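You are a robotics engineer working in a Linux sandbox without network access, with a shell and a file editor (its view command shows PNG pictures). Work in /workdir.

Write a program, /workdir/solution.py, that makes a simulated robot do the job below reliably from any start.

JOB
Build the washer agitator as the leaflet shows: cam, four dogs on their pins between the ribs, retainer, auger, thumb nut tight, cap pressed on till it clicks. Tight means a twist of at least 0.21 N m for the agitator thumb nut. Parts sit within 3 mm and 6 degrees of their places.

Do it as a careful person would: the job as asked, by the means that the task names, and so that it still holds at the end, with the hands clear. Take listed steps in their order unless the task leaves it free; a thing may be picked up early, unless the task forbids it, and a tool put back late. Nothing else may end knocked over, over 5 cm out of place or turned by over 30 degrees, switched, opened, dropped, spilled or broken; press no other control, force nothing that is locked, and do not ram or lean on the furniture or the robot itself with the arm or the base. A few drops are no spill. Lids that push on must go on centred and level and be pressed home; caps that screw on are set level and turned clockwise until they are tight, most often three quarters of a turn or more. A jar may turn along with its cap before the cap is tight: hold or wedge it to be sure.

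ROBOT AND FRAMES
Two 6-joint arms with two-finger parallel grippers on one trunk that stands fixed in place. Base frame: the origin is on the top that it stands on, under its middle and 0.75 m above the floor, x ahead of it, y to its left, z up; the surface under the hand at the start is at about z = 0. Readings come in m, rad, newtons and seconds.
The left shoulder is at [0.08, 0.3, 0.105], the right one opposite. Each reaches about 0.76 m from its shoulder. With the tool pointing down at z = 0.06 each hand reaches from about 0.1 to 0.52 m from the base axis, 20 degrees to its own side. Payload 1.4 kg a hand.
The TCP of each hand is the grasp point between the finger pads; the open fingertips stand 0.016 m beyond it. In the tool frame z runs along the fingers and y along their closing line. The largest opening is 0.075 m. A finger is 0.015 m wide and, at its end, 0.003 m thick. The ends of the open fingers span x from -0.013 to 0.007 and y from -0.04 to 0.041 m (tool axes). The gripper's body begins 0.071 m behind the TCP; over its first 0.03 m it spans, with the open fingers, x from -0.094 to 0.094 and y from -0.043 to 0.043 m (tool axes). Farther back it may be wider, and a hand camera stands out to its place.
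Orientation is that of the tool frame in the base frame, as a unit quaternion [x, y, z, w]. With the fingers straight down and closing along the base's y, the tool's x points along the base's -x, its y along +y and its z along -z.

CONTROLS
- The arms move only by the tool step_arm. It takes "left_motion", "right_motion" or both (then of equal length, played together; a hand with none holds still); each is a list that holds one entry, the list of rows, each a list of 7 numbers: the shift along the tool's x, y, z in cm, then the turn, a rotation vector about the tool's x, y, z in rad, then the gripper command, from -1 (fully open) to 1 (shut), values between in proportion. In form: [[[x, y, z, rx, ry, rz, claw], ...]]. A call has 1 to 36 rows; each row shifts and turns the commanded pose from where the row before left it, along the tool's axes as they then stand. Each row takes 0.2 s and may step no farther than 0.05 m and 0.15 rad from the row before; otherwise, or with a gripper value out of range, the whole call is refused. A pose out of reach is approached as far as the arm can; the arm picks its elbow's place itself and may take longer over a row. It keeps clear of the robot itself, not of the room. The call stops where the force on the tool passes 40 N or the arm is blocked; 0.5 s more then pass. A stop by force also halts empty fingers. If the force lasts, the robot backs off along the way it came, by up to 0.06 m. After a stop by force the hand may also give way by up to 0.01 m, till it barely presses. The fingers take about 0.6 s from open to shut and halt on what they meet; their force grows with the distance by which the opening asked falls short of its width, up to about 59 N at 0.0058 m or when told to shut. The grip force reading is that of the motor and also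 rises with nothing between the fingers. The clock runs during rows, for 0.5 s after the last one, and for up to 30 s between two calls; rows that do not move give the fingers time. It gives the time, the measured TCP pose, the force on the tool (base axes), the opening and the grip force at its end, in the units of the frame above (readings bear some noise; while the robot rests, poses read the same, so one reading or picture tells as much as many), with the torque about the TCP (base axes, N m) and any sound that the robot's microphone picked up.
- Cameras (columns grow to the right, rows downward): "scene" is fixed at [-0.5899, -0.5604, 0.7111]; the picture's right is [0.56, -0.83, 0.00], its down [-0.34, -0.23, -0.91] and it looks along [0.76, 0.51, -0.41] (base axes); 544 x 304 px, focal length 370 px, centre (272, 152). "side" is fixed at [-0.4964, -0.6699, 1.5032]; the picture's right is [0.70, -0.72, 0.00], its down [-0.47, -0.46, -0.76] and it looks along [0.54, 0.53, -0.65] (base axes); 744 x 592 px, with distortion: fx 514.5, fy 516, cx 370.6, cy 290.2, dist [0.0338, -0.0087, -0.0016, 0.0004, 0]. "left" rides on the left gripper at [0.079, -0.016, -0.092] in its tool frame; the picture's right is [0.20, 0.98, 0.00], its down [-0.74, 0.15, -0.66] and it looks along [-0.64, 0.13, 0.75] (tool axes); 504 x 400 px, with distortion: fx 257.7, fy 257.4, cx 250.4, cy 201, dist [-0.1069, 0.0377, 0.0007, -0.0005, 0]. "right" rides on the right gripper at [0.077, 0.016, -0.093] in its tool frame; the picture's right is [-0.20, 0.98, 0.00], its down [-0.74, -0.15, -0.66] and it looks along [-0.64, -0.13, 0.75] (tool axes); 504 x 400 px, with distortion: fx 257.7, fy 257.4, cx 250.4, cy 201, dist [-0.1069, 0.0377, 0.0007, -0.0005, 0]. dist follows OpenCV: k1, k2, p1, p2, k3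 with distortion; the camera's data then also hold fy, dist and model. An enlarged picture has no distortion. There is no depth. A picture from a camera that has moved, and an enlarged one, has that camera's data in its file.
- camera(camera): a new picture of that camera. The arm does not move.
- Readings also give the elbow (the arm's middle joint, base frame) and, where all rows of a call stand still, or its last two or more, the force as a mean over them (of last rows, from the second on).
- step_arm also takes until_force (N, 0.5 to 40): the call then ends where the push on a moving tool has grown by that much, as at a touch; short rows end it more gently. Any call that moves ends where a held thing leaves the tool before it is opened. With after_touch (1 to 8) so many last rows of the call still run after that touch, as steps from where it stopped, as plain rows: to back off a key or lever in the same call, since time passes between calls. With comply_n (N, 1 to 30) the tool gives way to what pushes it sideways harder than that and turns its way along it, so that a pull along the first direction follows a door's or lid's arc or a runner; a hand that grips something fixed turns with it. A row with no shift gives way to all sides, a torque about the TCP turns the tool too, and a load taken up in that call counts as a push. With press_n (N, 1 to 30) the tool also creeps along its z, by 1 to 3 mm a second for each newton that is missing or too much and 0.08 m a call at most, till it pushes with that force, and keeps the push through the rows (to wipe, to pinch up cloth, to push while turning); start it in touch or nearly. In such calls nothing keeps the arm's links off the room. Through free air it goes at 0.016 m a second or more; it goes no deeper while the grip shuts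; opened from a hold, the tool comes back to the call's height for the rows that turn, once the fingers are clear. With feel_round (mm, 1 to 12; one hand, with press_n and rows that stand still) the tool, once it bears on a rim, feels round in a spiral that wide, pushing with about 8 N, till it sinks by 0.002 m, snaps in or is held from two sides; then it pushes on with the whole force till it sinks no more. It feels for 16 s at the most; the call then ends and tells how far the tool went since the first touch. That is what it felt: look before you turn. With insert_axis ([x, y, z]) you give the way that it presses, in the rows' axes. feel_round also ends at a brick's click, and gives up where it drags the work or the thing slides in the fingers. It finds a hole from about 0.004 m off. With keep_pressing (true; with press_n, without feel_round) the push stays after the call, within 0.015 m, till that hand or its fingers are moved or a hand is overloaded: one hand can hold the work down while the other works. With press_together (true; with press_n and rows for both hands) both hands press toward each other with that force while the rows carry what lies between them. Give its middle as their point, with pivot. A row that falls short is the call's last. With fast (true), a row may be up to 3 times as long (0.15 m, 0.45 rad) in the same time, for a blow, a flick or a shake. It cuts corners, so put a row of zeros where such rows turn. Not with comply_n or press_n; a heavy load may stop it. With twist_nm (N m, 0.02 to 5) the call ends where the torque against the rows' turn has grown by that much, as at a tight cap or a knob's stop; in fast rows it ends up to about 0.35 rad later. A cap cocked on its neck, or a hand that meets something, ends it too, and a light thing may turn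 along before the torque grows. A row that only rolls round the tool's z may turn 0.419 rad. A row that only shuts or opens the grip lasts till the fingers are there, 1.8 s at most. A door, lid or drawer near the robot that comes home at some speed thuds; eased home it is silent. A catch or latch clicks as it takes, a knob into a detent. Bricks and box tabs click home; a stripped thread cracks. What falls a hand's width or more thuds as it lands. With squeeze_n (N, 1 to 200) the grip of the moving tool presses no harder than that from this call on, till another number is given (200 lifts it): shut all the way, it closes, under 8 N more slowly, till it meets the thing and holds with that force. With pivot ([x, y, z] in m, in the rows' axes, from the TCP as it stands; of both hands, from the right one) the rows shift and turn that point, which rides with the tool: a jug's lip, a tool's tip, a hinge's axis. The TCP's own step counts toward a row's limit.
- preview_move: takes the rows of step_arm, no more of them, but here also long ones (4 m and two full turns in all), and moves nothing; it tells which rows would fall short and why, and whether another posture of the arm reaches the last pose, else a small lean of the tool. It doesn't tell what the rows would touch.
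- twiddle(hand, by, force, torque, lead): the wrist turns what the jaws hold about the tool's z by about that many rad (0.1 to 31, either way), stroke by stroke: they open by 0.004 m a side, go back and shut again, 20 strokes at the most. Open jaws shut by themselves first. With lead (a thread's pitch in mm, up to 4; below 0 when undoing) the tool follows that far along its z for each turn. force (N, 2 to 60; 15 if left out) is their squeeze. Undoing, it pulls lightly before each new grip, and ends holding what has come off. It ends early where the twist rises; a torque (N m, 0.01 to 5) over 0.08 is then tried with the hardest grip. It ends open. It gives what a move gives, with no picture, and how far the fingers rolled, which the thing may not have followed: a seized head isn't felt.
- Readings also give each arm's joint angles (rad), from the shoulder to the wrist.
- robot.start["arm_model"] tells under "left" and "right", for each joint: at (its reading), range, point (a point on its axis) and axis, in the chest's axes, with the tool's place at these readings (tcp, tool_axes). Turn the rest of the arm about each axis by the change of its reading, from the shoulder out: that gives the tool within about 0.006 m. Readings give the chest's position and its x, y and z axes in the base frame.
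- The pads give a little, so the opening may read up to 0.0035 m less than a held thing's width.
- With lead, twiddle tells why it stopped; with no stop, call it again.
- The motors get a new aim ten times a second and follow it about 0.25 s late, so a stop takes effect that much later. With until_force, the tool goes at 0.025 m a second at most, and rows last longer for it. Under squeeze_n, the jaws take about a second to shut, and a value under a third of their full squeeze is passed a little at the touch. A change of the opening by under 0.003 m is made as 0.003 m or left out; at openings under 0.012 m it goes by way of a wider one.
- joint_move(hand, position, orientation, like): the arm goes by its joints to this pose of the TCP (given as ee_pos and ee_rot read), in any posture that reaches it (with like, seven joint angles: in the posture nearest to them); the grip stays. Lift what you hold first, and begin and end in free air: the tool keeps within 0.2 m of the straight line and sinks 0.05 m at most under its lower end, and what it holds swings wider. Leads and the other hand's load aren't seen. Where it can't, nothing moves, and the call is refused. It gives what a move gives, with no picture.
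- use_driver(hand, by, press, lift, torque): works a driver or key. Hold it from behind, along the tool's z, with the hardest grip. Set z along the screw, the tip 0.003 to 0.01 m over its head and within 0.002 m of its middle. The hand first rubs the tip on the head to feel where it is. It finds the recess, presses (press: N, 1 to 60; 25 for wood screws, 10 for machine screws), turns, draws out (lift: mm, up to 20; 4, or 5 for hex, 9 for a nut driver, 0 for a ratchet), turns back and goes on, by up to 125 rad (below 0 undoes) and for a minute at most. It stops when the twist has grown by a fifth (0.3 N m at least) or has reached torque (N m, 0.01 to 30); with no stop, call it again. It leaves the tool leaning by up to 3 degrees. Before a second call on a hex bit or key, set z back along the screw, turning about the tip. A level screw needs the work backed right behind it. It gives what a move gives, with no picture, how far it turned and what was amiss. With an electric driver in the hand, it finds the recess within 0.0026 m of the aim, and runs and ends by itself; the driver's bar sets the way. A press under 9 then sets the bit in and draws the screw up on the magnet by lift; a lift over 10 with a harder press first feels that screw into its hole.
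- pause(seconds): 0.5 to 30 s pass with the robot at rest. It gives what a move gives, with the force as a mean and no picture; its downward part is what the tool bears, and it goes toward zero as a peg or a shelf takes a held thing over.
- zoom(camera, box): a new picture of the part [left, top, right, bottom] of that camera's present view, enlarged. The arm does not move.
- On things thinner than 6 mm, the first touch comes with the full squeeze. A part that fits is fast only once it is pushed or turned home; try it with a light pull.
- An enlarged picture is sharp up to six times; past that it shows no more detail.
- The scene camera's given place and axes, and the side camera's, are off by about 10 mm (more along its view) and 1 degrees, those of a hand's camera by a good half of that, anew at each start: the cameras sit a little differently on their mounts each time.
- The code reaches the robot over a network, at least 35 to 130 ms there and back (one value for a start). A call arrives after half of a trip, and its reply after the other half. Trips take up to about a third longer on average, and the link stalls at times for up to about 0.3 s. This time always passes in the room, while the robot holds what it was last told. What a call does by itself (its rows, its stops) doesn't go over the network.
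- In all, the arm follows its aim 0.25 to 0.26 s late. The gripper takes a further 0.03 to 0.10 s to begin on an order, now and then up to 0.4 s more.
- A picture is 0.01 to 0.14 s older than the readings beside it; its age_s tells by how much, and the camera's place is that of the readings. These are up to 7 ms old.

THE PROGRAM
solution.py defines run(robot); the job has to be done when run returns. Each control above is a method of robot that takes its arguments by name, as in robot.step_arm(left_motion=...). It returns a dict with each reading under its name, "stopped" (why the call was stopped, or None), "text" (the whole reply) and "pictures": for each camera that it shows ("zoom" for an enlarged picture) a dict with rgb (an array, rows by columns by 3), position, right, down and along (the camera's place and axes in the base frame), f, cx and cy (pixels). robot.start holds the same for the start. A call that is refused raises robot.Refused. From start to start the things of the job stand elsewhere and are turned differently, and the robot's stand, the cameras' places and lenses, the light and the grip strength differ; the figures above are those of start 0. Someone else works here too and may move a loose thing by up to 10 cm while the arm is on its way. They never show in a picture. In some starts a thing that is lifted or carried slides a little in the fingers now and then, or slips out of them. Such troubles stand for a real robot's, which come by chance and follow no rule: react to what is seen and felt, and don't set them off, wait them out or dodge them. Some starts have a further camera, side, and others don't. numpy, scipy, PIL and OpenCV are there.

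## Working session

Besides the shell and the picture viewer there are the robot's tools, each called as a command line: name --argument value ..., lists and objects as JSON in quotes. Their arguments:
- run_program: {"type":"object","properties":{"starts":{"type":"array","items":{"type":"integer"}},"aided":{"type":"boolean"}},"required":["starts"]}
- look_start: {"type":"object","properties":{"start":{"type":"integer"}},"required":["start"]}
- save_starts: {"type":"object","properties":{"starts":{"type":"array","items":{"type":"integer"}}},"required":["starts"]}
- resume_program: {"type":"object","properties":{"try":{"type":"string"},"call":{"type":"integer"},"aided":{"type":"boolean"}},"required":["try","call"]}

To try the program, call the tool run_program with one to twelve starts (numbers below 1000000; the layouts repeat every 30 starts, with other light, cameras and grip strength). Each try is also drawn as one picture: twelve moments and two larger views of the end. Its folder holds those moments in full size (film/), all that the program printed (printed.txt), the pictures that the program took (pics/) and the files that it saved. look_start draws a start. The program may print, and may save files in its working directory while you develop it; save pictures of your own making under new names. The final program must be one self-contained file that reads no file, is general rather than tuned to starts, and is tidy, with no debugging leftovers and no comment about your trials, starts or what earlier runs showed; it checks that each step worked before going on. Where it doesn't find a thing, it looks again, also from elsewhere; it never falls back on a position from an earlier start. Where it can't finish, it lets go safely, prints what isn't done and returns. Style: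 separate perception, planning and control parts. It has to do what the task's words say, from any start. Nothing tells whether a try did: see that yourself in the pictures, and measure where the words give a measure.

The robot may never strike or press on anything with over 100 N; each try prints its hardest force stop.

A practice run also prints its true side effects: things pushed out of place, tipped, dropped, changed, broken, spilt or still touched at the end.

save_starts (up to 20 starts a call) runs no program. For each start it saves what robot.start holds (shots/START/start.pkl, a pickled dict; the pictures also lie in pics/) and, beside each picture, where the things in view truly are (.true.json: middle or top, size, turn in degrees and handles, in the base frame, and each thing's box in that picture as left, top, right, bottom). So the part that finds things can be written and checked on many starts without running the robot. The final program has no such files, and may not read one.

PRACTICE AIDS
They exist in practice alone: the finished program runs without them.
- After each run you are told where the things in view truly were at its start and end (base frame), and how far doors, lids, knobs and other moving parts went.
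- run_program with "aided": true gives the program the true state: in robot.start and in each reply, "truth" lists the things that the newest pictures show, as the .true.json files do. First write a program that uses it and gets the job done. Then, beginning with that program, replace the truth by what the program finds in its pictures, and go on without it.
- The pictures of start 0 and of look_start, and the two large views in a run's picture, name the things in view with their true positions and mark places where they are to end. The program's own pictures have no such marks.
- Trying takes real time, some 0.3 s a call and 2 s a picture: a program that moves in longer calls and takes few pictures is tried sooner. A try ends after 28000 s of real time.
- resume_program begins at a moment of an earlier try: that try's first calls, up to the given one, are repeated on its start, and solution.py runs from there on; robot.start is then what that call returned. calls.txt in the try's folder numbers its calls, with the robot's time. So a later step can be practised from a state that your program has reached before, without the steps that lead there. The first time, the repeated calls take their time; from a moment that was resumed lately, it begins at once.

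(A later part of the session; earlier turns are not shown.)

run_program --starts '[78,88,89,90,91,92,93,94,97,100,104,109]' --aided true

```text
start 78: the program ran to its end; ended at 1213 s after 814 calls; force stops 0; side effects: none; picture: runs/037_start78/film.png
truly, at the start (base frame, m): agitator base middle [0.179, -0.084, 0.076], turned -99.0 degrees; agitator cam middle [0.227, 0.3, 0.026], turned -89.0 degrees; agitator dog middle [0.323, 0.322, 0.015], turned 1.0 degrees; agitator dog middle [0.324, 0.27, 0.015], turned 1.0 degrees; agitator dog middle [0.325, 0.218, 0.015], turned 1.0 degrees; agitator dog middle [0.327, 0.166, 0.015], turned 1.0 degrees; dog retainer middle [0.23, 0.172, 0.017], turned -23.0 degrees; agitator auger middle [0.296, -0.359, 0.05], turned -95.0 degrees; agitator thumb nut middle [0.254, -0.45, 0.016], turned 126.0 degrees; agitator cap middle [0.329, -0.474, 0.024], turned -95.0 degrees; dog parts board middle [0.272, 0.243, 0.006], turned -89.0 degrees; spray bottle trigger middle [0.523, -0.384, 0.225], turned to -0.0 degrees (shut 0.0, open 20.0); auger parts board middle [0.292, -0.399, 0.006], turned -95.0 degrees; spray bottle middle [0.56, -0.382, 0.135], turned 3.0 degrees; dish sponge middle [0.6, 0.246, 0.016]; washing machine agitator leaflet middle [0.548, -0.07, 0.133], turned -92.0 degrees
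truly, at the end (base frame, m): agitator base middle [0.179, -0.084, 0.076], turned -100.0 degrees; agitator cam middle [0.18, -0.084, 0.09], turned 114.0 degrees; agitator dog middle [0.162, -0.059, 0.085], turned -171.0 degrees; agitator dog middle [0.198, -0.109, 0.085], turned 10.0 degrees; agitator dog middle [0.155, -0.103, 0.085], turned -78.0 degrees; dog retainer middle [0.179, -0.084, 0.102], turned -40.0 degrees; agitator auger middle [0.179, -0.085, 0.1], turned 64.0 degrees; agitator thumb nut middle [0.179, -0.084, 0.15], turned 135.0 degrees; agitator cap middle [0.179, -0.085, 0.15], turned -20.0 degrees; auger parts board middle [0.292, -0.399, 0.006], turned -95.0 degrees; dog parts board middle [0.272, 0.243, 0.006], turned -89.0 degrees; spray bottle trigger middle [0.523, -0.384, 0.225], turned to -0.0 degrees (shut 0.0, open 20.0); spray bottle middle [0.56, -0.382, 0.135], turned 3.0 degrees; carrot top middle [0.506, -0.56, 0.012], turned -131.0 degrees; scrap saucer middle [0.526, -0.577, 0.01], turned 19.0 degrees; celery stub middle [0.52, -0.6, 0.012], turned -11.0 degrees
truly, parts that move: spray bottle trigger turns from 0 (shut) to 20 (open) degrees: -0 at the start, -0 to -0 on the way, -0 at the end
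c358 Trying to fit dog 3: the dog does not lie in its seat.
c814 The agitator is built.

start 88: the program ran to its end; ended at 1042 s after 741 calls; force stops 0; side effects: none; picture: runs/037_start88/film.png
truly, at the start (base frame, m): agitator base middle [0.243, -0.138, 0.076], turned 70.0 degrees; agitator cam middle [0.268, 0.252, 0.026], turned -90.0 degrees; agitator dog middle [0.364, 0.272, 0.015], turned 0.0 degrees; agitator dog middle [0.364, 0.22, 0.015], turned 0.0 degrees; agitator dog middle [0.364, 0.168, 0.015], turned 0.0 degrees; agitator dog middle [0.365, 0.116, 0.015], turned 0.0 degrees; dog retainer middle [0.268, 0.136, 0.017], turned -90.0 degrees; agitator auger middle [0.297, -0.451, 0.05], turned -64.0 degrees; agitator thumb nut middle [0.308, -0.573, 0.016], turned -64.0 degrees; agitator cap middle [0.386, -0.532, 0.024], turned -64.0 degrees; auger parts board middle [0.315, -0.487, 0.006], turned -64.0 degrees; dog parts board middle [0.312, 0.194, 0.006], turned -90.0 degrees; dish sponge middle [0.586, 0.205, 0.016]; spray bottle trigger middle [0.555, -0.429, 0.225], turned to -0.0 degrees (shut 0.0, open 20.0); carrot top middle [0.549, -0.622, 0.012], turned -144.0 degrees; spray bottle middle [0.591, -0.424, 0.135], turned 7.0 degrees
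truly, at the end (base frame, m): agitator base middle [0.243, -0.138, 0.076], turned 70.0 degrees; agitator cam middle [0.243, -0.138, 0.09], turned 129.0 degrees; agitator dog middle [0.218, -0.119, 0.085], turned -156.0 degrees; agitator dog middle [0.223, -0.162, 0.085], turned -68.0 degrees; agitator dog middle [0.262, -0.113, 0.085], turned 114.0 degrees; agitator dog middle [0.267, -0.157, 0.085], turned 27.0 degrees; dog retainer middle [0.243, -0.138, 0.102], turned -114.0 degrees; agitator auger middle [0.243, -0.138, 0.1], turned -35.0 degrees; agitator thumb nut middle [0.243, -0.138, 0.15], turned 34.0 degrees; agitator cap middle [0.243, -0.138, 0.15], turned -18.0 degrees; auger parts board middle [0.315, -0.487, 0.006], turned -64.0 degrees; dog parts board middle [0.312, 0.194, 0.006], turned -90.0 degrees; spray bottle trigger middle [0.555, -0.429, 0.225], turned to -0.0 degrees (shut 0.0, open 20.0); spray bottle middle [0.591, -0.424, 0.135], turned 7.0 degrees; dish sponge middle [0.586, 0.205, 0.016]; washing machine agitator leaflet middle [0.56, -0.097, 0.133], turned -84.0 degrees
truly, parts that move: spray bottle trigger turns from 0 (shut) to 20 (open) degrees: -0 at the start, -0 to -0 on the way, -0 at the end
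c741 The agitator is built.

start 89: the program ran to its end; ended at 1167 s after 827 calls; force stops 0; side effects: none; picture: runs/037_start89/film.png
truly, at the start (base frame, m): agitator base middle [0.243, -0.116, 0.076], turned 179.0 degrees; agitator cam middle [0.29, 0.245, 0.026], turned -85.0 degrees; agitator dog middle [0.385, 0.272, 0.015], turned 5.0 degrees; agitator dog middle [0.389, 0.221, 0.015], turned 5.0 degrees; agitator dog middle [0.386, 0.175, 0.015], turned -19.0 degrees; agitator dog middle [0.402, 0.136, 0.015], turned -51.0 degrees; dog retainer middle [0.3, 0.129, 0.017], turned -85.0 degrees; agitator auger middle [0.344, -0.407, 0.05], turned -86.0 degrees; agitator thumb nut middle [0.307, -0.523, 0.016], turned -86.0 degrees; agitator cap middle [0.395, -0.516, 0.024], turned -86.0 degrees; auger parts board middle [0.346, -0.446, 0.006], turned -86.0 degrees; dog parts board middle [0.339, 0.19, 0.006], turned -85.0 degrees; dish sponge middle [0.583, 0.216, 0.016]; spray bottle trigger middle [0.517, -0.459, 0.225], turned to -0.0 degrees (shut 0.0, open 20.0); spray bottle middle [0.552, -0.451, 0.135], turned 13.0 degrees; carrot top middle [0.55, -0.586, 0.012], turned -159.0 degrees
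truly, at the end (base frame, m): agitator base middle [0.243, -0.116, 0.076], turned 179.0 degrees; agitator cam middle [0.243, -0.115, 0.09], turned 16.0 degrees; agitator dog middle [0.271, -0.101, 0.085], turned 90.0 degrees; agitator dog middle [0.229, -0.087, 0.085], turned -179.0 degrees; agitator dog middle [0.216, -0.13, 0.085], turned -88.0 degrees; agitator dog middle [0.259, -0.143, 0.085], turned -3.0 degrees; dog retainer middle [0.243, -0.114, 0.102], turned -100.0 degrees; agitator auger middle [0.244, -0.115, 0.1], turned -91.0 degrees; agitator thumb nut middle [0.243, -0.116, 0.15], turned 5.0 degrees; agitator cap middle [0.244, -0.115, 0.15], turned -35.0 degrees; auger parts board middle [0.346, -0.446, 0.006], turned -86.0 degrees; spray bottle trigger middle [0.517, -0.459, 0.225], turned to -0.0 degrees (shut 0.0, open 20.0); dog parts board middle [0.339, 0.19, 0.006], turned -85.0 degrees; spray bottle middle [0.552, -0.451, 0.135], turned 13.0 degrees; washing machine agitator leaflet middle [0.583, -0.18, 0.133], turned -88.0 degrees; dish sponge middle [0.583, 0.216, 0.016]
truly, parts that move: spray bottle trigger turns from 0 (shut) to 20 (open) degrees: -0 at the start, -0 to -0 on the way, -0 at the end
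c827 The agitator is built.

start 90: the program ran to its end; ended at 1156 s after 776 calls; force stops 0; side effects: none; picture: runs/037_start90/film.png
truly, at the start (base frame, m): agitator base middle [0.231, -0.101, 0.076], turned 102.0 degrees; agitator cam middle [0.269, 0.341, 0.026], turned -83.0 degrees; agitator dog middle [0.362, 0.372, 0.015], turned 7.0 degrees; agitator dog middle [0.369, 0.321, 0.015], turned 7.0 degrees; agitator dog middle [0.375, 0.269, 0.015], turned 7.0 degrees; agitator dog middle [0.382, 0.207, 0.015], turned -155.0 degrees; dog retainer middle [0.283, 0.225, 0.017], turned -83.0 degrees; agitator auger middle [0.341, -0.356, 0.05], turned -100.0 degrees; agitator thumb nut middle [0.294, -0.453, 0.016], turned 180.0 degrees; agitator cap middle [0.364, -0.474, 0.024], turned -100.0 degrees; dog parts board middle [0.32, 0.288, 0.006], turned -83.0 degrees; spray bottle middle [0.544, -0.332, 0.135], turned 21.0 degrees; spray bottle trigger middle [0.51, -0.345, 0.225], turned to -0.0 degrees (shut 0.0, open 20.0); auger parts board middle [0.334, -0.395, 0.006], turned -100.0 degrees; dish sponge middle [0.619, 0.249, 0.016]; carrot top middle [0.605, -0.475, 0.012], turned -154.0 degrees
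truly, at the end (base frame, m): agitator base middle [0.231, -0.101, 0.076], turned 102.0 degrees; agitator cam middle [0.232, -0.101, 0.09], turned -96.0 degrees; agitator dog middle [0.229, -0.07, 0.085], turned 157.0 degrees; agitator dog middle [0.202, -0.104, 0.085], turned -107.0 degrees; dog retainer middle [0.232, -0.101, 0.102], turned -163.0 degrees; agitator auger middle [0.231, -0.1, 0.1], turned -94.0 degrees; agitator thumb nut middle [0.231, -0.101, 0.15], turned 170.0 degrees; agitator cap middle [0.231, -0.1, 0.15], turned -47.0 degrees; auger parts board middle [0.334, -0.395, 0.006], turned -100.0 degrees; dog parts board middle [0.32, 0.288, 0.006], turned -83.0 degrees; spray bottle trigger middle [0.51, -0.345, 0.225], turned to -0.0 degrees (shut 0.0, open 20.0); spray bottle middle [0.544, -0.332, 0.135], turned 21.0 degrees; carrot top middle [0.605, -0.475, 0.012], turned -154.0 degrees; dish sponge middle [0.619, 0.249, 0.016]; celery stub middle [0.603, -0.517, 0.012], turned -34.0 degrees; scrap saucer middle [0.617, -0.497, 0.01], turned -4.0 degrees
truly, parts that move: spray bottle trigger turns from 0 (shut) to 20 (open) degrees: -0 at the start, -0 to -0 on the way, -0 at the end; pizza box left lid wing turns from 90 (shut) to 0 (open) degrees: 0 at the start, 0 to 0 on the way, 0 at the end; pizza box lid turns from 90 (shut) to 0 (open) degrees: 0 at the start, 0 to 0 on the way, 0 at the end; pizza box left side turns from 90 (shut) to 0 (open) degrees: 0 at the start, 0 to 0 on the way, 0 at the end; pizza box left back ear turns from 90 (shut) to 0 (open) degrees: 0 at the start, 0 to 0 on the way, 0 at the end; pizza box left front ear turns from 90 (shut) to 0 (open) degrees: -0 at the start, -0 to -0 on the way, -0 at the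 end; pizza box front wall turns from 90 (shut) to 0 (open) degrees: -0 at the start, -0 to -0 on the way, -0 at the end
c776 The agitator is built.

start 91: the program ran to its end; ended at 1103 s after 749 calls; force stops 0; side effects: none; picture: runs/037_start91/film.png
truly, at the start (base frame, m): agitator base middle [0.256, -0.114, 0.076], turned 99.0 degrees; agitator cam middle [0.276, 0.253, 0.026], turned -90.0 degrees; agitator dog middle [0.373, 0.273, 0.015], turned 0.0 degrees; agitator dog middle [0.373, 0.221, 0.015], turned 0.0 degrees; agitator dog middle [0.384, 0.178, 0.015], turned 173.0 degrees; agitator dog middle [0.394, 0.134, 0.015], turned -172.0 degrees; dog retainer middle [0.276, 0.137, 0.017], turned -90.0 degrees; agitator auger middle [0.285, -0.426, 0.05], turned -63.0 degrees; agitator thumb nut middle [0.285, -0.544, 0.016], turned -41.0 degrees; agitator cap middle [0.387, -0.514, 0.024], turned 141.0 degrees; dog parts board middle [0.32, 0.195, 0.006], turned -90.0 degrees; auger parts board middle [0.303, -0.462, 0.006], turned -63.0 degrees; spray bottle middle [0.606, -0.433, 0.135], turned 21.0 degrees; washing machine agitator leaflet middle [0.589, -0.092, 0.133], turned -93.0 degrees; dish sponge middle [0.646, 0.213, 0.016]; carrot top middle [0.548, -0.555, 0.012], turned -157.0 degrees
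truly, at the end (base frame, m): agitator base middle [0.256, -0.114, 0.076], turned 99.0 degrees; agitator cam middle [0.256, -0.114, 0.09], turned 12.0 degrees; agitator dog middle [0.243, -0.085, 0.085], turned 176.0 degrees; agitator dog middle [0.285, -0.101, 0.085], turned 85.0 degrees; agitator dog middle [0.227, -0.126, 0.085], turned -93.0 degrees; agitator dog middle [0.268, -0.142, 0.085], turned -3.0 degrees; dog retainer middle [0.255, -0.113, 0.102], turned -93.0 degrees; agitator auger middle [0.256, -0.114, 0.1], turned -100.0 degrees; agitator thumb nut middle [0.256, -0.114, 0.15], turned 58.0 degrees; agitator cap middle [0.256, -0.114, 0.15], turned -177.0 degrees; auger parts board middle [0.303, -0.462, 0.006], turned -63.0 degrees; dog parts board middle [0.32, 0.195, 0.006], turned -90.0 degrees; spray bottle middle [0.606, -0.433, 0.135], turned 21.0 degrees; carrot top middle [0.548, -0.555, 0.012], turned -157.0 degrees; celery stub middle [0.544, -0.597, 0.012], turned -37.0 degrees; scrap saucer middle [0.559, -0.579, 0.01], turned -7.0 degrees
truly, parts that move: spray bottle trigger turns from 0 (shut) to 20 (open) degrees: -0 at the start, -0 to -0 on the way, -0 at the end
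c749 The agitator is built.

start 92: the program ran to its end; ended at 1152 s after 793 calls; force stops 0; side effects: none; picture: runs/037_start92/film.png
truly, at the start (base frame, m): agitator base middle [0.211, -0.101, 0.076], turned 84.0 degrees; agitator cam middle [0.221, 0.359, 0.026], turned -93.0 degrees; agitator dog middle [0.332, 0.374, 0.015], turned -139.0 degrees; agitator dog middle [0.316, 0.322, 0.015], turned -3.0 degrees; agitator dog middle [0.321, 0.277, 0.015], turned 118.0 degrees; agitator dog middle [0.31, 0.218, 0.015], turned -3.0 degrees; dog retainer middle [0.215, 0.244, 0.017], turned -93.0 degrees; agitator auger middle [0.266, -0.332, 0.05], turned -82.0 degrees; agitator thumb nut middle [0.233, -0.459, 0.016], turned 124.0 degrees; agitator cap middle [0.345, -0.443, 0.024], turned 62.0 degrees; dog parts board middle [0.262, 0.299, 0.006], turned -93.0 degrees; spray bottle trigger middle [0.511, -0.315, 0.225], turned to -0.0 degrees (shut 0.0, open 20.0); spray bottle middle [0.548, -0.313, 0.135], turned 3.0 degrees; dish sponge middle [0.582, 0.292, 0.016]; auger parts board middle [0.271, -0.372, 0.006], turned -82.0 degrees; washing machine agitator leaflet middle [0.551, -0.023, 0.133], turned -89.0 degrees
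truly, at the end (base frame, m): agitator base middle [0.211, -0.101, 0.076], turned 83.0 degrees; agitator cam middle [0.211, -0.101, 0.09], turned 27.0 degrees; agitator dog middle [0.192, -0.076, 0.085], turned -169.0 degrees; agitator dog middle [0.235, -0.081, 0.085], turned 102.0 degrees; agitator dog middle [0.186, -0.12, 0.085], turned -80.0 degrees; agitator dog middle [0.23, -0.126, 0.085], turned 10.0 degrees; dog retainer middle [0.211, -0.101, 0.102], turned -93.0 degrees; agitator auger middle [0.21, -0.101, 0.1], turned -127.0 degrees; agitator thumb nut middle [0.211, -0.101, 0.15], turned -122.0 degrees; agitator cap middle [0.21, -0.101, 0.15], turned 28.0 degrees; auger parts board middle [0.271, -0.372, 0.006], turned -82.0 degrees; dog parts board middle [0.262, 0.299, 0.006], turned -93.0 degrees; spray bottle trigger middle [0.511, -0.315, 0.225], turned to -0.0 degrees (shut 0.0, open 20.0); spray bottle middle [0.548, -0.313, 0.135], turned 3.0 degrees; carrot top middle [0.533, -0.454, 0.012], turned -163.0 degrees; celery stub middle [0.525, -0.496, 0.012], turned -43.0 degrees
truly, parts that move: spray bottle trigger turns from 0 (shut) to 20 (open) degrees: -0 at the start, -0 to -0 on the way, -0 at the end
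c736 Trying to set the cap on: the cap is not where it was.
c793 The agitator is built.

start 93: the program ran to its end; ended at 1095 s after 765 calls; force stops 0; side effects: none; picture: runs/037_start93/film.png
truly, at the start (base frame, m): agitator base middle [0.217, -0.161, 0.076], turned -178.0 degrees; agitator cam middle [0.326, 0.251, 0.026], turned -88.0 degrees; agitator dog middle [0.418, 0.271, 0.015], turned 56.0 degrees; agitator dog middle [0.423, 0.223, 0.015], turned 2.0 degrees; agitator dog middle [0.413, 0.179, 0.015], turned 35.0 degrees; agitator dog middle [0.41, 0.123, 0.015], turned 40.0 degrees; dog retainer middle [0.33, 0.136, 0.017], turned -88.0 degrees; agitator auger middle [0.34, -0.453, 0.05], turned -89.0 degrees; agitator thumb nut middle [0.298, -0.568, 0.016], turned -89.0 degrees; agitator cap middle [0.396, -0.574, 0.024], turned 9.0 degrees; dog parts board middle [0.372, 0.195, 0.006], turned -88.0 degrees; spray bottle middle [0.546, -0.425, 0.135], turned 18.0 degrees; spray bottle trigger middle [0.511, -0.436, 0.225], turned to -0.0 degrees (shut 0.0, open 20.0); auger parts board middle [0.341, -0.493, 0.006], turned -89.0 degrees; dish sponge middle [0.605, 0.177, 0.016]; washing machine agitator leaflet middle [0.602, -0.12, 0.133], turned -91.0 degrees
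truly, at the end (base frame, m): agitator base middle [0.234, -0.119, 0.076], turned -178.0 degrees; agitator cam middle [0.234, -0.119, 0.09], turned -145.0 degrees; agitator dog middle [0.211, -0.097, 0.085], turned -161.0 degrees; agitator dog middle [0.212, -0.141, 0.085], turned -71.0 degrees; agitator dog middle [0.256, -0.096, 0.085], turned 109.0 degrees; agitator dog middle [0.257, -0.14, 0.085], turned 17.0 degrees; dog retainer middle [0.234, -0.118, 0.102], turned -83.0 degrees; agitator auger middle [0.234, -0.118, 0.1], turned -44.0 degrees; agitator thumb nut middle [0.234, -0.119, 0.15], turned 7.0 degrees; agitator cap middle [0.234, -0.118, 0.15], turned 62.0 degrees; auger parts board middle [0.341, -0.493, 0.006], turned -89.0 degrees; spray bottle trigger middle [0.511, -0.436, 0.225], turned to -0.0 degrees (shut 0.0, open 20.0); dog parts board middle [0.372, 0.195, 0.006], turned -88.0 degrees; spray bottle middle [0.546, -0.425, 0.135], turned 18.0 degrees; carrot top middle [0.57, -0.561, 0.012], turned -150.0 degrees; washing machine agitator leaflet middle [0.602, -0.12, 0.133], turned -91.0 degrees
truly, parts that move: spray bottle trigger turns from 0 (shut) to 20 (open) degrees: -0 at the start, -0 to -0 on the way, -0 at the end
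c384 Trying to fit dog 4: the dog is not where it was.
c765 The agitator is built.

start 94: the program ran to its end; ended at 1009 s after 700 calls; force stops 0; side effects: none; picture: runs/037_start94/film.png
truly, at the start (base frame, m): agitator base middle [0.177, -0.109, 0.076], turned 79.0 degrees; agitator cam middle [0.226, 0.253, 0.026], turned -90.0 degrees; agitator dog middle [0.325, 0.265, 0.015], turned -177.0 degrees; agitator dog middle [0.323, 0.221, 0.015], turned 0.0 degrees; agitator dog middle [0.323, 0.169, 0.015], turned 0.0 degrees; agitator dog middle [0.332, 0.134, 0.015], turned -131.0 degrees; dog retainer middle [0.226, 0.137, 0.017], turned -90.0 degrees; agitator auger middle [0.288, -0.408, 0.05], turned -87.0 degrees; agitator thumb nut middle [0.238, -0.507, 0.016], turned 31.0 degrees; agitator cap middle [0.338, -0.518, 0.024], turned -87.0 degrees; washing machine agitator leaflet middle [0.529, -0.152, 0.133], turned -90.0 degrees; spray bottle trigger middle [0.49, -0.432, 0.225], turned to -0.0 degrees (shut 0.0, open 20.0); spray bottle middle [0.525, -0.442, 0.135], turned -16.0 degrees; dog parts board middle [0.27, 0.195, 0.006], turned -90.0 degrees; auger parts board middle [0.29, -0.448, 0.006], turned -87.0 degrees; dish sponge middle [0.577, 0.128, 0.016]
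truly, at the end (base frame, m): agitator base middle [0.177, -0.109, 0.076], turned 78.0 degrees; agitator cam middle [0.177, -0.108, 0.09], turned 63.0 degrees; agitator dog middle [0.147, -0.1, 0.085], turned -132.0 degrees; agitator dog middle [0.185, -0.078, 0.085], turned 138.0 degrees; agitator dog middle [0.168, -0.139, 0.085], turned -43.0 degrees; agitator dog middle [0.207, -0.116, 0.085], turned 48.0 degrees; dog retainer middle [0.177, -0.108, 0.102], turned -103.0 degrees; agitator auger middle [0.177, -0.108, 0.1], turned 46.0 degrees; agitator thumb nut middle [0.177, -0.109, 0.15], turned 48.0 degrees; agitator cap middle [0.177, -0.108, 0.15], turned 9.0 degrees; auger parts board middle [0.29, -0.448, 0.006], turned -87.0 degrees; spray bottle trigger middle [0.49, -0.432, 0.225], turned to -0.0 degrees (shut 0.0, open 20.0); dog parts board middle [0.27, 0.195, 0.006], turned -90.0 degrees; spray bottle middle [0.525, -0.442, 0.135], turned -16.0 degrees; washing machine agitator leaflet middle [0.529, -0.152, 0.133], turned -90.0 degrees; carrot top middle [0.52, -0.59, 0.012], turned -129.0 degrees
truly, parts that move: spray bottle trigger turns from 0 (shut) to 20 (open) degrees: -0 at the start, -0 to -0 on the way, -0 at the end
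c700 The agitator is built.

start 97: the program ran to its end; ended at 1120 s after 775 calls; force stops 0; side effects: none; picture: runs/037_start97/film.png
truly, at the start (base frame, m): agitator base middle [0.243, -0.13, 0.076], turned -101.0 degrees; agitator cam middle [0.291, 0.244, 0.026], turned 8.0 degrees; agitator dog middle [0.373, 0.273, 0.015], turned 0.0 degrees; agitator dog middle [0.373, 0.221, 0.015], turned 0.0 degrees; agitator dog middle [0.378, 0.188, 0.015], turned 154.0 degrees; agitator dog middle [0.373, 0.117, 0.015], turned 0.0 degrees; dog retainer middle [0.276, 0.137, 0.017], turned -90.0 degrees; agitator auger middle [0.319, -0.405, 0.05], turned -85.0 degrees; agitator thumb nut middle [0.287, -0.523, 0.016], turned -85.0 degrees; agitator cap middle [0.374, -0.512, 0.024], turned -85.0 degrees; auger parts board middle [0.323, -0.445, 0.006], turned -85.0 degrees; dog parts board middle [0.32, 0.195, 0.006], turned -90.0 degrees; dish sponge middle [0.641, 0.16, 0.016]; spray bottle trigger middle [0.567, -0.451, 0.225], turned to -0.0 degrees (shut 0.0, open 20.0); carrot top middle [0.563, -0.586, 0.012], turned -140.0 degrees; spray bottle middle [0.604, -0.446, 0.135], turned 9.0 degrees
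truly, at the end (base frame, m): agitator base middle [0.243, -0.129, 0.076], turned -101.0 degrees; agitator cam middle [0.243, -0.129, 0.09], turned 93.0 degrees; agitator dog middle [0.235, -0.099, 0.085], turned 168.0 degrees; agitator dog middle [0.274, -0.121, 0.085], turned 77.0 degrees; agitator dog middle [0.212, -0.138, 0.085], turned -104.0 degrees; agitator dog middle [0.251, -0.16, 0.085], turned -14.0 degrees; dog retainer middle [0.243, -0.129, 0.102], turned -112.0 degrees; agitator auger middle [0.243, -0.129, 0.1], turned 19.0 degrees; agitator cap middle [0.243, -0.129, 0.15], turned -33.0 degrees; auger parts board middle [0.323, -0.445, 0.006], turned -85.0 degrees; dog parts board middle [0.32, 0.195, 0.006], turned -90.0 degrees; spray bottle trigger middle [0.567, -0.451, 0.225], turned to -0.0 degrees (shut 0.0, open 20.0); spray bottle middle [0.604, -0.446, 0.135], turned 9.0 degrees; washing machine agitator leaflet middle [0.576, -0.167, 0.133], turned -84.0 degrees; carrot top middle [0.563, -0.586, 0.012], turned -140.0 degrees; scrap saucer middle [0.58, -0.606, 0.01], turned 10.0 degrees
truly, parts that move: spray bottle trigger turns from 0 (shut) to 20 (open) degrees: -0 at the start, -0 to -0 on the way, -0 at the end
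c314 Trying to fit dog 3: the dog is not where it was.
c775 The agitator is built.

start 100: the program ran to its end; ended at 1032 s after 709 calls; force stops 0; side effects: none; picture: runs/037_start100/film.png
truly, at the start (base frame, m): agitator base middle [0.258, -0.102, 0.076], turned 129.0 degrees; agitator cam middle [0.299, 0.254, 0.026], turned -91.0 degrees; agitator dog middle [0.384, 0.272, 0.015], turned -16.0 degrees; agitator dog middle [0.396, 0.22, 0.015], turned -1.0 degrees; agitator dog middle [0.395, 0.168, 0.015], turned -1.0 degrees; agitator dog middle [0.397, 0.129, 0.015], turned -15.0 degrees; dog retainer middle [0.298, 0.138, 0.017], turned -91.0 degrees; agitator auger middle [0.288, -0.438, 0.05], turned -79.0 degrees; agitator thumb nut middle [0.266, -0.558, 0.016], turned -79.0 degrees; agitator cap middle [0.352, -0.539, 0.024], turned -79.0 degrees; dog parts board middle [0.342, 0.195, 0.006], turned -91.0 degrees; spray bottle trigger middle [0.537, -0.423, 0.225], turned to -0.0 degrees (shut 0.0, open 20.0); spray bottle middle [0.57, -0.439, 0.135], turned -26.0 degrees; auger parts board middle [0.295, -0.477, 0.006], turned -79.0 degrees; washing machine agitator leaflet middle [0.595, -0.151, 0.133], turned -92.0 degrees; dish sponge middle [0.639, 0.156, 0.016]
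truly, at the end (base frame, m): agitator base middle [0.276, -0.161, 0.076], turned 124.0 degrees; agitator cam middle [0.276, -0.161, 0.09], turned -145.0 degrees; agitator dog middle [0.3, -0.183, 0.085], turned 20.0 degrees; agitator dog middle [0.256, -0.184, 0.085], turned -66.0 degrees; agitator dog middle [0.297, -0.138, 0.085], turned 110.0 degrees; agitator dog middle [0.253, -0.141, 0.085], turned -159.0 degrees; dog retainer middle [0.276, -0.162, 0.102], turned -114.0 degrees; agitator auger middle [0.276, -0.161, 0.1], turned 49.0 degrees; agitator thumb nut middle [0.276, -0.161, 0.15], turned 16.0 degrees; agitator cap middle [0.276, -0.161, 0.15], turned -25.0 degrees; auger parts board middle [0.295, -0.477, 0.006], turned -79.0 degrees; dog parts board middle [0.343, 0.195, 0.006], turned -91.0 degrees; spray bottle trigger middle [0.537, -0.423, 0.225], turned to -0.0 degrees (shut 0.0, open 20.0); spray bottle middle [0.57, -0.439, 0.135], turned -26.0 degrees; washing machine agitator leaflet middle [0.595, -0.151, 0.133], turned -92.0 degrees; carrot top middle [0.54, -0.623, 0.012], turned -159.0 degrees
truly, parts that move: spray bottle trigger turns from 0 (shut) to 20 (open) degrees: -0 at the start, -0 to -0 on the way, -0 at the end
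c320 Trying to fit dog 4: no free way for the arm.
c709 The agitator is built.

start 104: the program ran to its end; ended at 392 s after 278 calls; force stops 0; side effects: none; picture: runs/037_start104/film.png
truly, at the start (base frame, m): agitator base middle [0.205, -0.094, 0.076], turned 174.0 degrees; agitator cam middle [0.226, 0.353, 0.026], turned -90.0 degrees; agitator dog middle [0.323, 0.373, 0.015], turned 0.0 degrees; agitator dog middle [0.323, 0.321, 0.015], turned 0.0 degrees; agitator dog middle [0.337, 0.283, 0.015], turned 41.0 degrees; agitator dog middle [0.323, 0.217, 0.015], turned 0.0 degrees; dog retainer middle [0.226, 0.237, 0.017], turned -90.0 degrees; agitator auger middle [0.294, -0.359, 0.05], turned -104.0 degrees; agitator thumb nut middle [0.224, -0.459, 0.016], turned -104.0 degrees; agitator cap middle [0.31, -0.478, 0.024], turned -104.0 degrees; auger parts board middle [0.284, -0.398, 0.006], turned -104.0 degrees; dog parts board middle [0.27, 0.295, 0.006], turned -90.0 degrees; dish sponge middle [0.57, 0.296, 0.016]; spray bottle middle [0.494, -0.36, 0.135], turned -12.0 degrees; carrot top middle [0.54, -0.486, 0.012], turned -158.0 degrees; celery stub middle [0.535, -0.528, 0.012], turned -38.0 degrees
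truly, at the end (base frame, m): agitator base middle [0.241, -0.028, 0.076], turned 177.0 degrees; agitator cam middle [0.241, -0.027, 0.09], turned 163.0 degrees; agitator dog middle [0.323, 0.373, 0.015], turned 0.0 degrees; agitator dog middle [0.323, 0.321, 0.015], turned 0.0 degrees; agitator dog middle [0.306, 0.129, 0.007], turned 121.0 degrees; agitator dog middle [0.273, -0.03, 0.085], turned 57.0 degrees; dog retainer middle [0.226, 0.237, 0.017], turned -90.0 degrees; agitator auger middle [0.294, -0.359, 0.05], turned -104.0 degrees; agitator thumb nut middle [0.224, -0.459, 0.016], turned -104.0 degrees; agitator cap middle [0.31, -0.478, 0.024], turned -104.0 degrees; spray bottle trigger middle [0.458, -0.352, 0.225], turned to -0.0 degrees (shut 0.0, open 20.0); auger parts board middle [0.284, -0.398, 0.006], turned -104.0 degrees; dog parts board middle [0.27, 0.295, 0.006], turned -90.0 degrees; spray bottle middle [0.494, -0.36, 0.135], turned -12.0 degrees; dish sponge middle [0.57, 0.296, 0.016]; celery stub middle [0.535, -0.528, 0.012], turned -38.0 degrees
truly, parts that move: pizza box left side turns from 90 (shut) to 0 (open) degrees: 0 at the start, 0 to 0 on the way, 0 at the end; pizza box left back ear turns from 90 (shut) to 0 (open) degrees: 0 at the start, 0 to 0 on the way, 0 at the end; spray bottle trigger turns from 0 (shut) to 20 (open) degrees: -0 at the start, -0 to -0 on the way, -0 at the end
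c232 Trying to fit dog 2: a pose is out of reach.
c238 Trying to fit dog 2: a pose is out of reach.
c244 Trying to fit dog 2: a pose is out of reach.
c250 Trying to fit dog 2: a pose is out of reach.
c256 Trying to fit dog 2: a pose is out of reach.
c262 Trying to fit dog 2: a pose is out of reach.
c268 Trying to fit dog 2: a pose is out of reach.
c274 Trying to fit dog 2: a pose is out of reach.
c278 Not done: fit dog 2; fit dog 3; fit dog 4; fit the retainer; fit the auger; start the thumb nut; tighten the thumb nut; set the cap on; press the cap home; take the hands away

start 109: the program ran to its end; ended at 1023 s after 680 calls; force stops 0; side effects: none; picture: runs/037_start109/film.png
truly, at the start (base frame, m): agitator base middle [0.229, -0.122, 0.076], turned 164.0 degrees; agitator cam middle [0.276, 0.253, 0.026], turned -90.0 degrees; agitator dog middle [0.373, 0.273, 0.015], turned 0.0 degrees; agitator dog middle [0.373, 0.221, 0.015], turned 0.0 degrees; agitator dog middle [0.373, 0.169, 0.015], turned 0.0 degrees; agitator dog middle [0.373, 0.117, 0.015], turned 0.0 degrees; dog retainer middle [0.276, 0.137, 0.017], turned -90.0 degrees; agitator auger middle [0.348, -0.45, 0.05], turned -107.0 degrees; agitator thumb nut middle [0.272, -0.545, 0.016], turned -107.0 degrees; agitator cap middle [0.356, -0.57, 0.024], turned -107.0 degrees; dog parts board middle [0.32, 0.195, 0.006], turned -90.0 degrees; spray bottle trigger middle [0.536, -0.428, 0.225], turned to -0.0 degrees (shut 0.0, open 20.0); spray bottle middle [0.572, -0.422, 0.135], turned 10.0 degrees; auger parts board middle [0.336, -0.488, 0.006], turned -107.0 degrees; dish sponge middle [0.596, 0.204, 0.016]; washing machine agitator leaflet middle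 [0.593, -0.115, 0.133], turned -86.0 degrees
truly, at the end (base frame, m): agitator base middle [0.228, -0.122, 0.076], turned 164.0 degrees; agitator cam middle [0.229, -0.121, 0.09], turned -114.0 degrees; agitator dog middle [0.259, -0.128, 0.085], turned 50.0 degrees; agitator dog middle [0.222, -0.151, 0.085], turned -40.0 degrees; agitator dog middle [0.235, -0.09, 0.085], turned 141.0 degrees; agitator dog middle [0.198, -0.114, 0.085], turned -128.0 degrees; dog retainer middle [0.229, -0.121, 0.102], turned -137.0 degrees; agitator auger middle [0.228, -0.122, 0.1], turned -31.0 degrees; agitator thumb nut middle [0.228, -0.122, 0.15], turned 7.0 degrees; agitator cap middle [0.228, -0.122, 0.15], turned -55.0 degrees; auger parts board middle [0.336, -0.488, 0.006], turned -107.0 degrees; dog parts board middle [0.32, 0.195, 0.006], turned -90.0 degrees; spray bottle trigger middle [0.536, -0.428, 0.225], turned to -0.0 degrees (shut 0.0, open 20.0); spray bottle middle [0.572, -0.422, 0.135], turned 10.0 degrees; dish sponge middle [0.596, 0.204, 0.016]; washing machine agitator leaflet middle [0.593, -0.115, 0.133], turned -86.0 degrees
truly, parts that move: spray bottle trigger turns from 0 (shut) to 20 (open) degrees: -0 at the start, -0 to -0 on the way, -0 at the end
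c680 The agitator is built.
```

```bash
cd /workdir; wc -l src/*.py; cat runs/037_start104/printed.txt | tail -30; tail -60 runs/037_start104/log.txt
```

```text
  117 src/10_geometry.py
  168 src/20_shapes.py
  191 src/25_kinds.py
  263 src/30_vision.py
   99 src/40_model.py
  191 src/50_planning.py
  195 src/60_control.py
  477 src/70_skills.py
  255 src/80_job.py
 1956 total
c232 Trying to fit dog 2: a pose is out of reach.
c238 Trying to fit dog 2: a pose is out of reach.
c244 Trying to fit dog 2: a pose is out of reach.
c250 Trying to fit dog 2: a pose is out of reach.
c256 Trying to fit dog 2: a pose is out of reach.
c262 Trying to fit dog 2: a pose is out of reach.
c268 Trying to fit dog 2: a pose is out of reach.
c274 Trying to fit dog 2: a pose is out of reach.
c278 Not done: fit dog 2; fit dog 3; fit dog 4; fit the retainer; fit the auger; start the thumb nut; tighten the thumb nut; set the cap on; press the cap home; take the hands away
   c101-136 lower [ 0.5  0.1  0.1 -0.3 -1.8 -3.1] lag [-2.9 -2.2  8.2] F [1.3 1.4 6.4]
  #44 c140 sight cam 0.75 (238.5 -24.1 72.1 y-16.6 t0.2) d [ 0.   0.6 -0.1] [0.1 0.2 0.4] 0.6s
  #45 c141 sight base 0.72 (237.9 -24.0 -0.1 y-2.2 t0.2) d [-0.7  0.1 -0.3] [-0.   0.2  0.1] 0.3s
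   c140-141 check_seat [ 0.6 -0.1  0.2  0.1  0.2  0.6] base [241 -28  76] y177.0 t0; cam [241 -27  90] y163.0 t0
== c141 fit dog 1 t=227 cpu=47 wall=10:09:06 rss=213
  #46 c145 sight dog 0.80 (317.2 215.6 8.5 y-0.4 t0.3) d [1.8 1.7 5. ] [ 0.3  0.2 -0.2] 0.5s
   c149-149 settle [ 0.5  0.6 -0.1  7.4  6.1 -1.5] lag [ 0.  -1.9  3.2]
   c150-150 shut 26.0 mm 22 N
  #47 c152 sight_load dog 0.80 (-0.4 -6.9 20.7 y90.1 t178.9) d [ 0.4 -0.3  0.8] [0.3 0.4 0.2] 0.3s
   c143-152 take left dog (317.2 215.6 8.5 y-0.4 t0.3)
  #48 c154 sight_load dog 0.82 (-0.4 -6.9 20.7 y90.1 t179.1) d [-0.1 -0.   0. ] [-0.  -0.3  0. ] 0.3s
   c157-162 lower [-0.7  0.5 -0.1  2.8  6.2  1.7] lag [ 1.4 -2.2 10.1] F [ 2.7 -1.7  8.6]
  #49 c166 sight dog 0.75 (309.7 119.8 1.6 y30.2 t0.3) d [-1.   0.4  1.5] [-0.   0.3  0.3] 0.3s
  #50 c170 sight dog 0.71 (302.0 127.0 0.8 y32.0 t0.8) d [-7.7  7.2 -0.7] [0.6 0.5 1.8] 0.5s
   c174-174 settle [-0.2  0.2 -0.  -2.7  5.5  2.8] lag [ 1.3 -0.4  3.3]
   c175-175 shut 26.0 mm 21 N
  #51 c177 sight_load dog 0.85 (0.4 -6.7 19.2 y89.8 t177.8) d [ 0.2 -0.1 -0.3] [-0.   1.2 -0.1] 0.2s
   c168-177 take right dog (302.0 127.0 0.8 y32.0 t0.8)
  #52 c179 sight_load dog 0.85 (0.8 -6.7 18.8 y90.1 t177.5) d [ 0.4  0.  -0.4] [0.2 0.3 0.3] 0.3s
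  #53 c181 sight cam 0.72 (236.8 -24.3 72.8 y-16.3 t0.7) d [-1.1 -0.3  0.9] [0.  0.7 0.3] 0.6s
  #54 c184 sight_load dog 0.86 (0.6 -6.6 19.0 y89.7 t177.8) d [-0.2  0.   0.2] [-0.3 -0.2 -0.3] 0.3s
  #55 c185 sight cam 0.73 (237.3 -24.5 72.4 y-16.4 t0.8) d [ 0.5 -0.2 -0.3] [ 0.   0.8 -0.1] 0.7s
   c186-190 settle [-0.5 -0.1  0.1 -3.2  0.8 -0.3] lag [-0.6 -1.   2.8]
   c191-200 lower [ -0.2  -0.7   0.3 -10.4   4.9  -0.5] lag [0.4 0.8 9.1] F [2.8 1.9 7.5]
  #56 c204 sight dog 0.68 (265.6 -32.4 77.2 y58.6 t0.6) d [-0.1 -0.4 -0.5] [ 0.4  0.5 -0.1] 0.3s
  #57 c205 sight cam 0.72 (237.0 -24.6 72.5 y-16.3 t0.8) d [-0.3 -0.1  0. ] [-0.1  0.8  0.1] 0.6s
   c204-205 check_seat [ 0.7  0.3 -1.2  0.4  0.5 -0.1] base [241 -28  76] y177.0 t0; cam [241 -27  90] y163.0 t0; dog [273 -30  85] y57.0 t0
== c205 fit dog 2 t=306 cpu=56 wall=10:11:06 rss=213
  #58 c209 sight dog 0.82 (332.4 278.1 9.4 y40.0 t0.5) d [ 4.3 -1.7 -0.3] [ 0.4  0.3 -0.2] 0.5s
   c213-213 settle [-0.4 -0.5 -0.3 -1.1  4.5  0.1] lag [1. 1. 3.]
   c214-214 shut 26.0 mm 21 N
  #59 c216 sight_load dog 0.89 (-0.8 -6.9 22.0 y90.1 t169.3) d [-0.7 -0.3  2.1] [0.3 0.3 0. ] 0.3s
   c207-216 take left dog (332.4 278.1 9.4 y40.0 t0.5)
  #60 c218 sight_load dog 0.84 (-1.2 -6.8 22.4 y90.1 t169.5) d [-0.3  0.1  0.4] [-0.2 -0.2  0. ] 0.3s
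   c221-226 lower [-0.5  0.4  0.3  4.9  8.3 -2.4] lag [ 1.9 -1.7 10.6] F [ 2.  -1.6  7.6]
  #61 c230 sight dog 0.80 (310.3 120.2 1.1 y120.7 t1.2) d [-0.3  0.6  1.4] [-0.6  1.   0.5] 0.3s
!! c232 Trying to fit dog 2: a pose is out of reach.
== c232 recover right opening 42.0
  #62 c237 sight base 0.68 (236.6 -23.7 0.1 y-1.9 t0.3) d [-0.4  0.9  0.2] [0.1 0.3 0.3] 0.3s
!! c238 Trying to fit dog 2: a pose is out of reach.
== c238 recover right opening 42.0
  #63 c243 sight base 0.65 (236.7 -23.5 -0.1 y-1.8 t0.4) d [ 0.1  0.2 -0.2] [-0.   0.4  0.1] 0.3s
!! c244 Trying to fit dog 2: a pose is out of reach.
== c244 recover right opening 42.0
  #64 c249 sight base 0.63 (236.7 -23.6 0.1 y-1.8 t0.5) d [ 0.  -0.1  0.2] [-0.1  0.5 -0.1] 0.3s
!! c250 Trying to fit dog 2: a pose is out of reach.
== c250 recover right opening 42.0
  #65 c255 sight base 0.65 (236.6 -23.6 -0.0 y-1.8 t0.5) d [-0.  -0.  -0.1] [-0.1  0.5 -0. ] 0.4s
!! c256 Trying to fit dog 2: a pose is out of reach.
== c256 recover right opening 42.0
  #66 c261 sight base 0.66 (236.7 -23.6 0.0 y-1.9 t0.5) d [ 0.1 -0.   0. ] [-0.1  0.5 -0. ] 0.3s
!! c262 Trying to fit dog 2: a pose is out of reach.
== c262 recover right opening 42.0
  #67 c267 sight base 0.65 (236.7 -23.7 0.1 y-1.9 t0.5) d [ 0.  -0.1  0. ] [-0.1  0.5 -0. ] 0.3s
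!! c268 Trying to fit dog 2: a pose is out of reach.
== c268 recover right opening 42.0
  #68 c273 sight base 0.67 (236.6 -23.6 0.1 y-1.9 t0.5) d [-0.2  0.1  0.1] [-0.1  0.5 -0. ] 0.3s
!! c274 Trying to fit dog 2: a pose is out of reach.
== c274 recover right opening 42.0
!! c278 Not done: fit dog 2; fit dog 3; fit dog 4; fit the retainer; fit the auger; start the thumb nut; tighten the thumb nut; set the cap on; press the cap home; take the hands away
```

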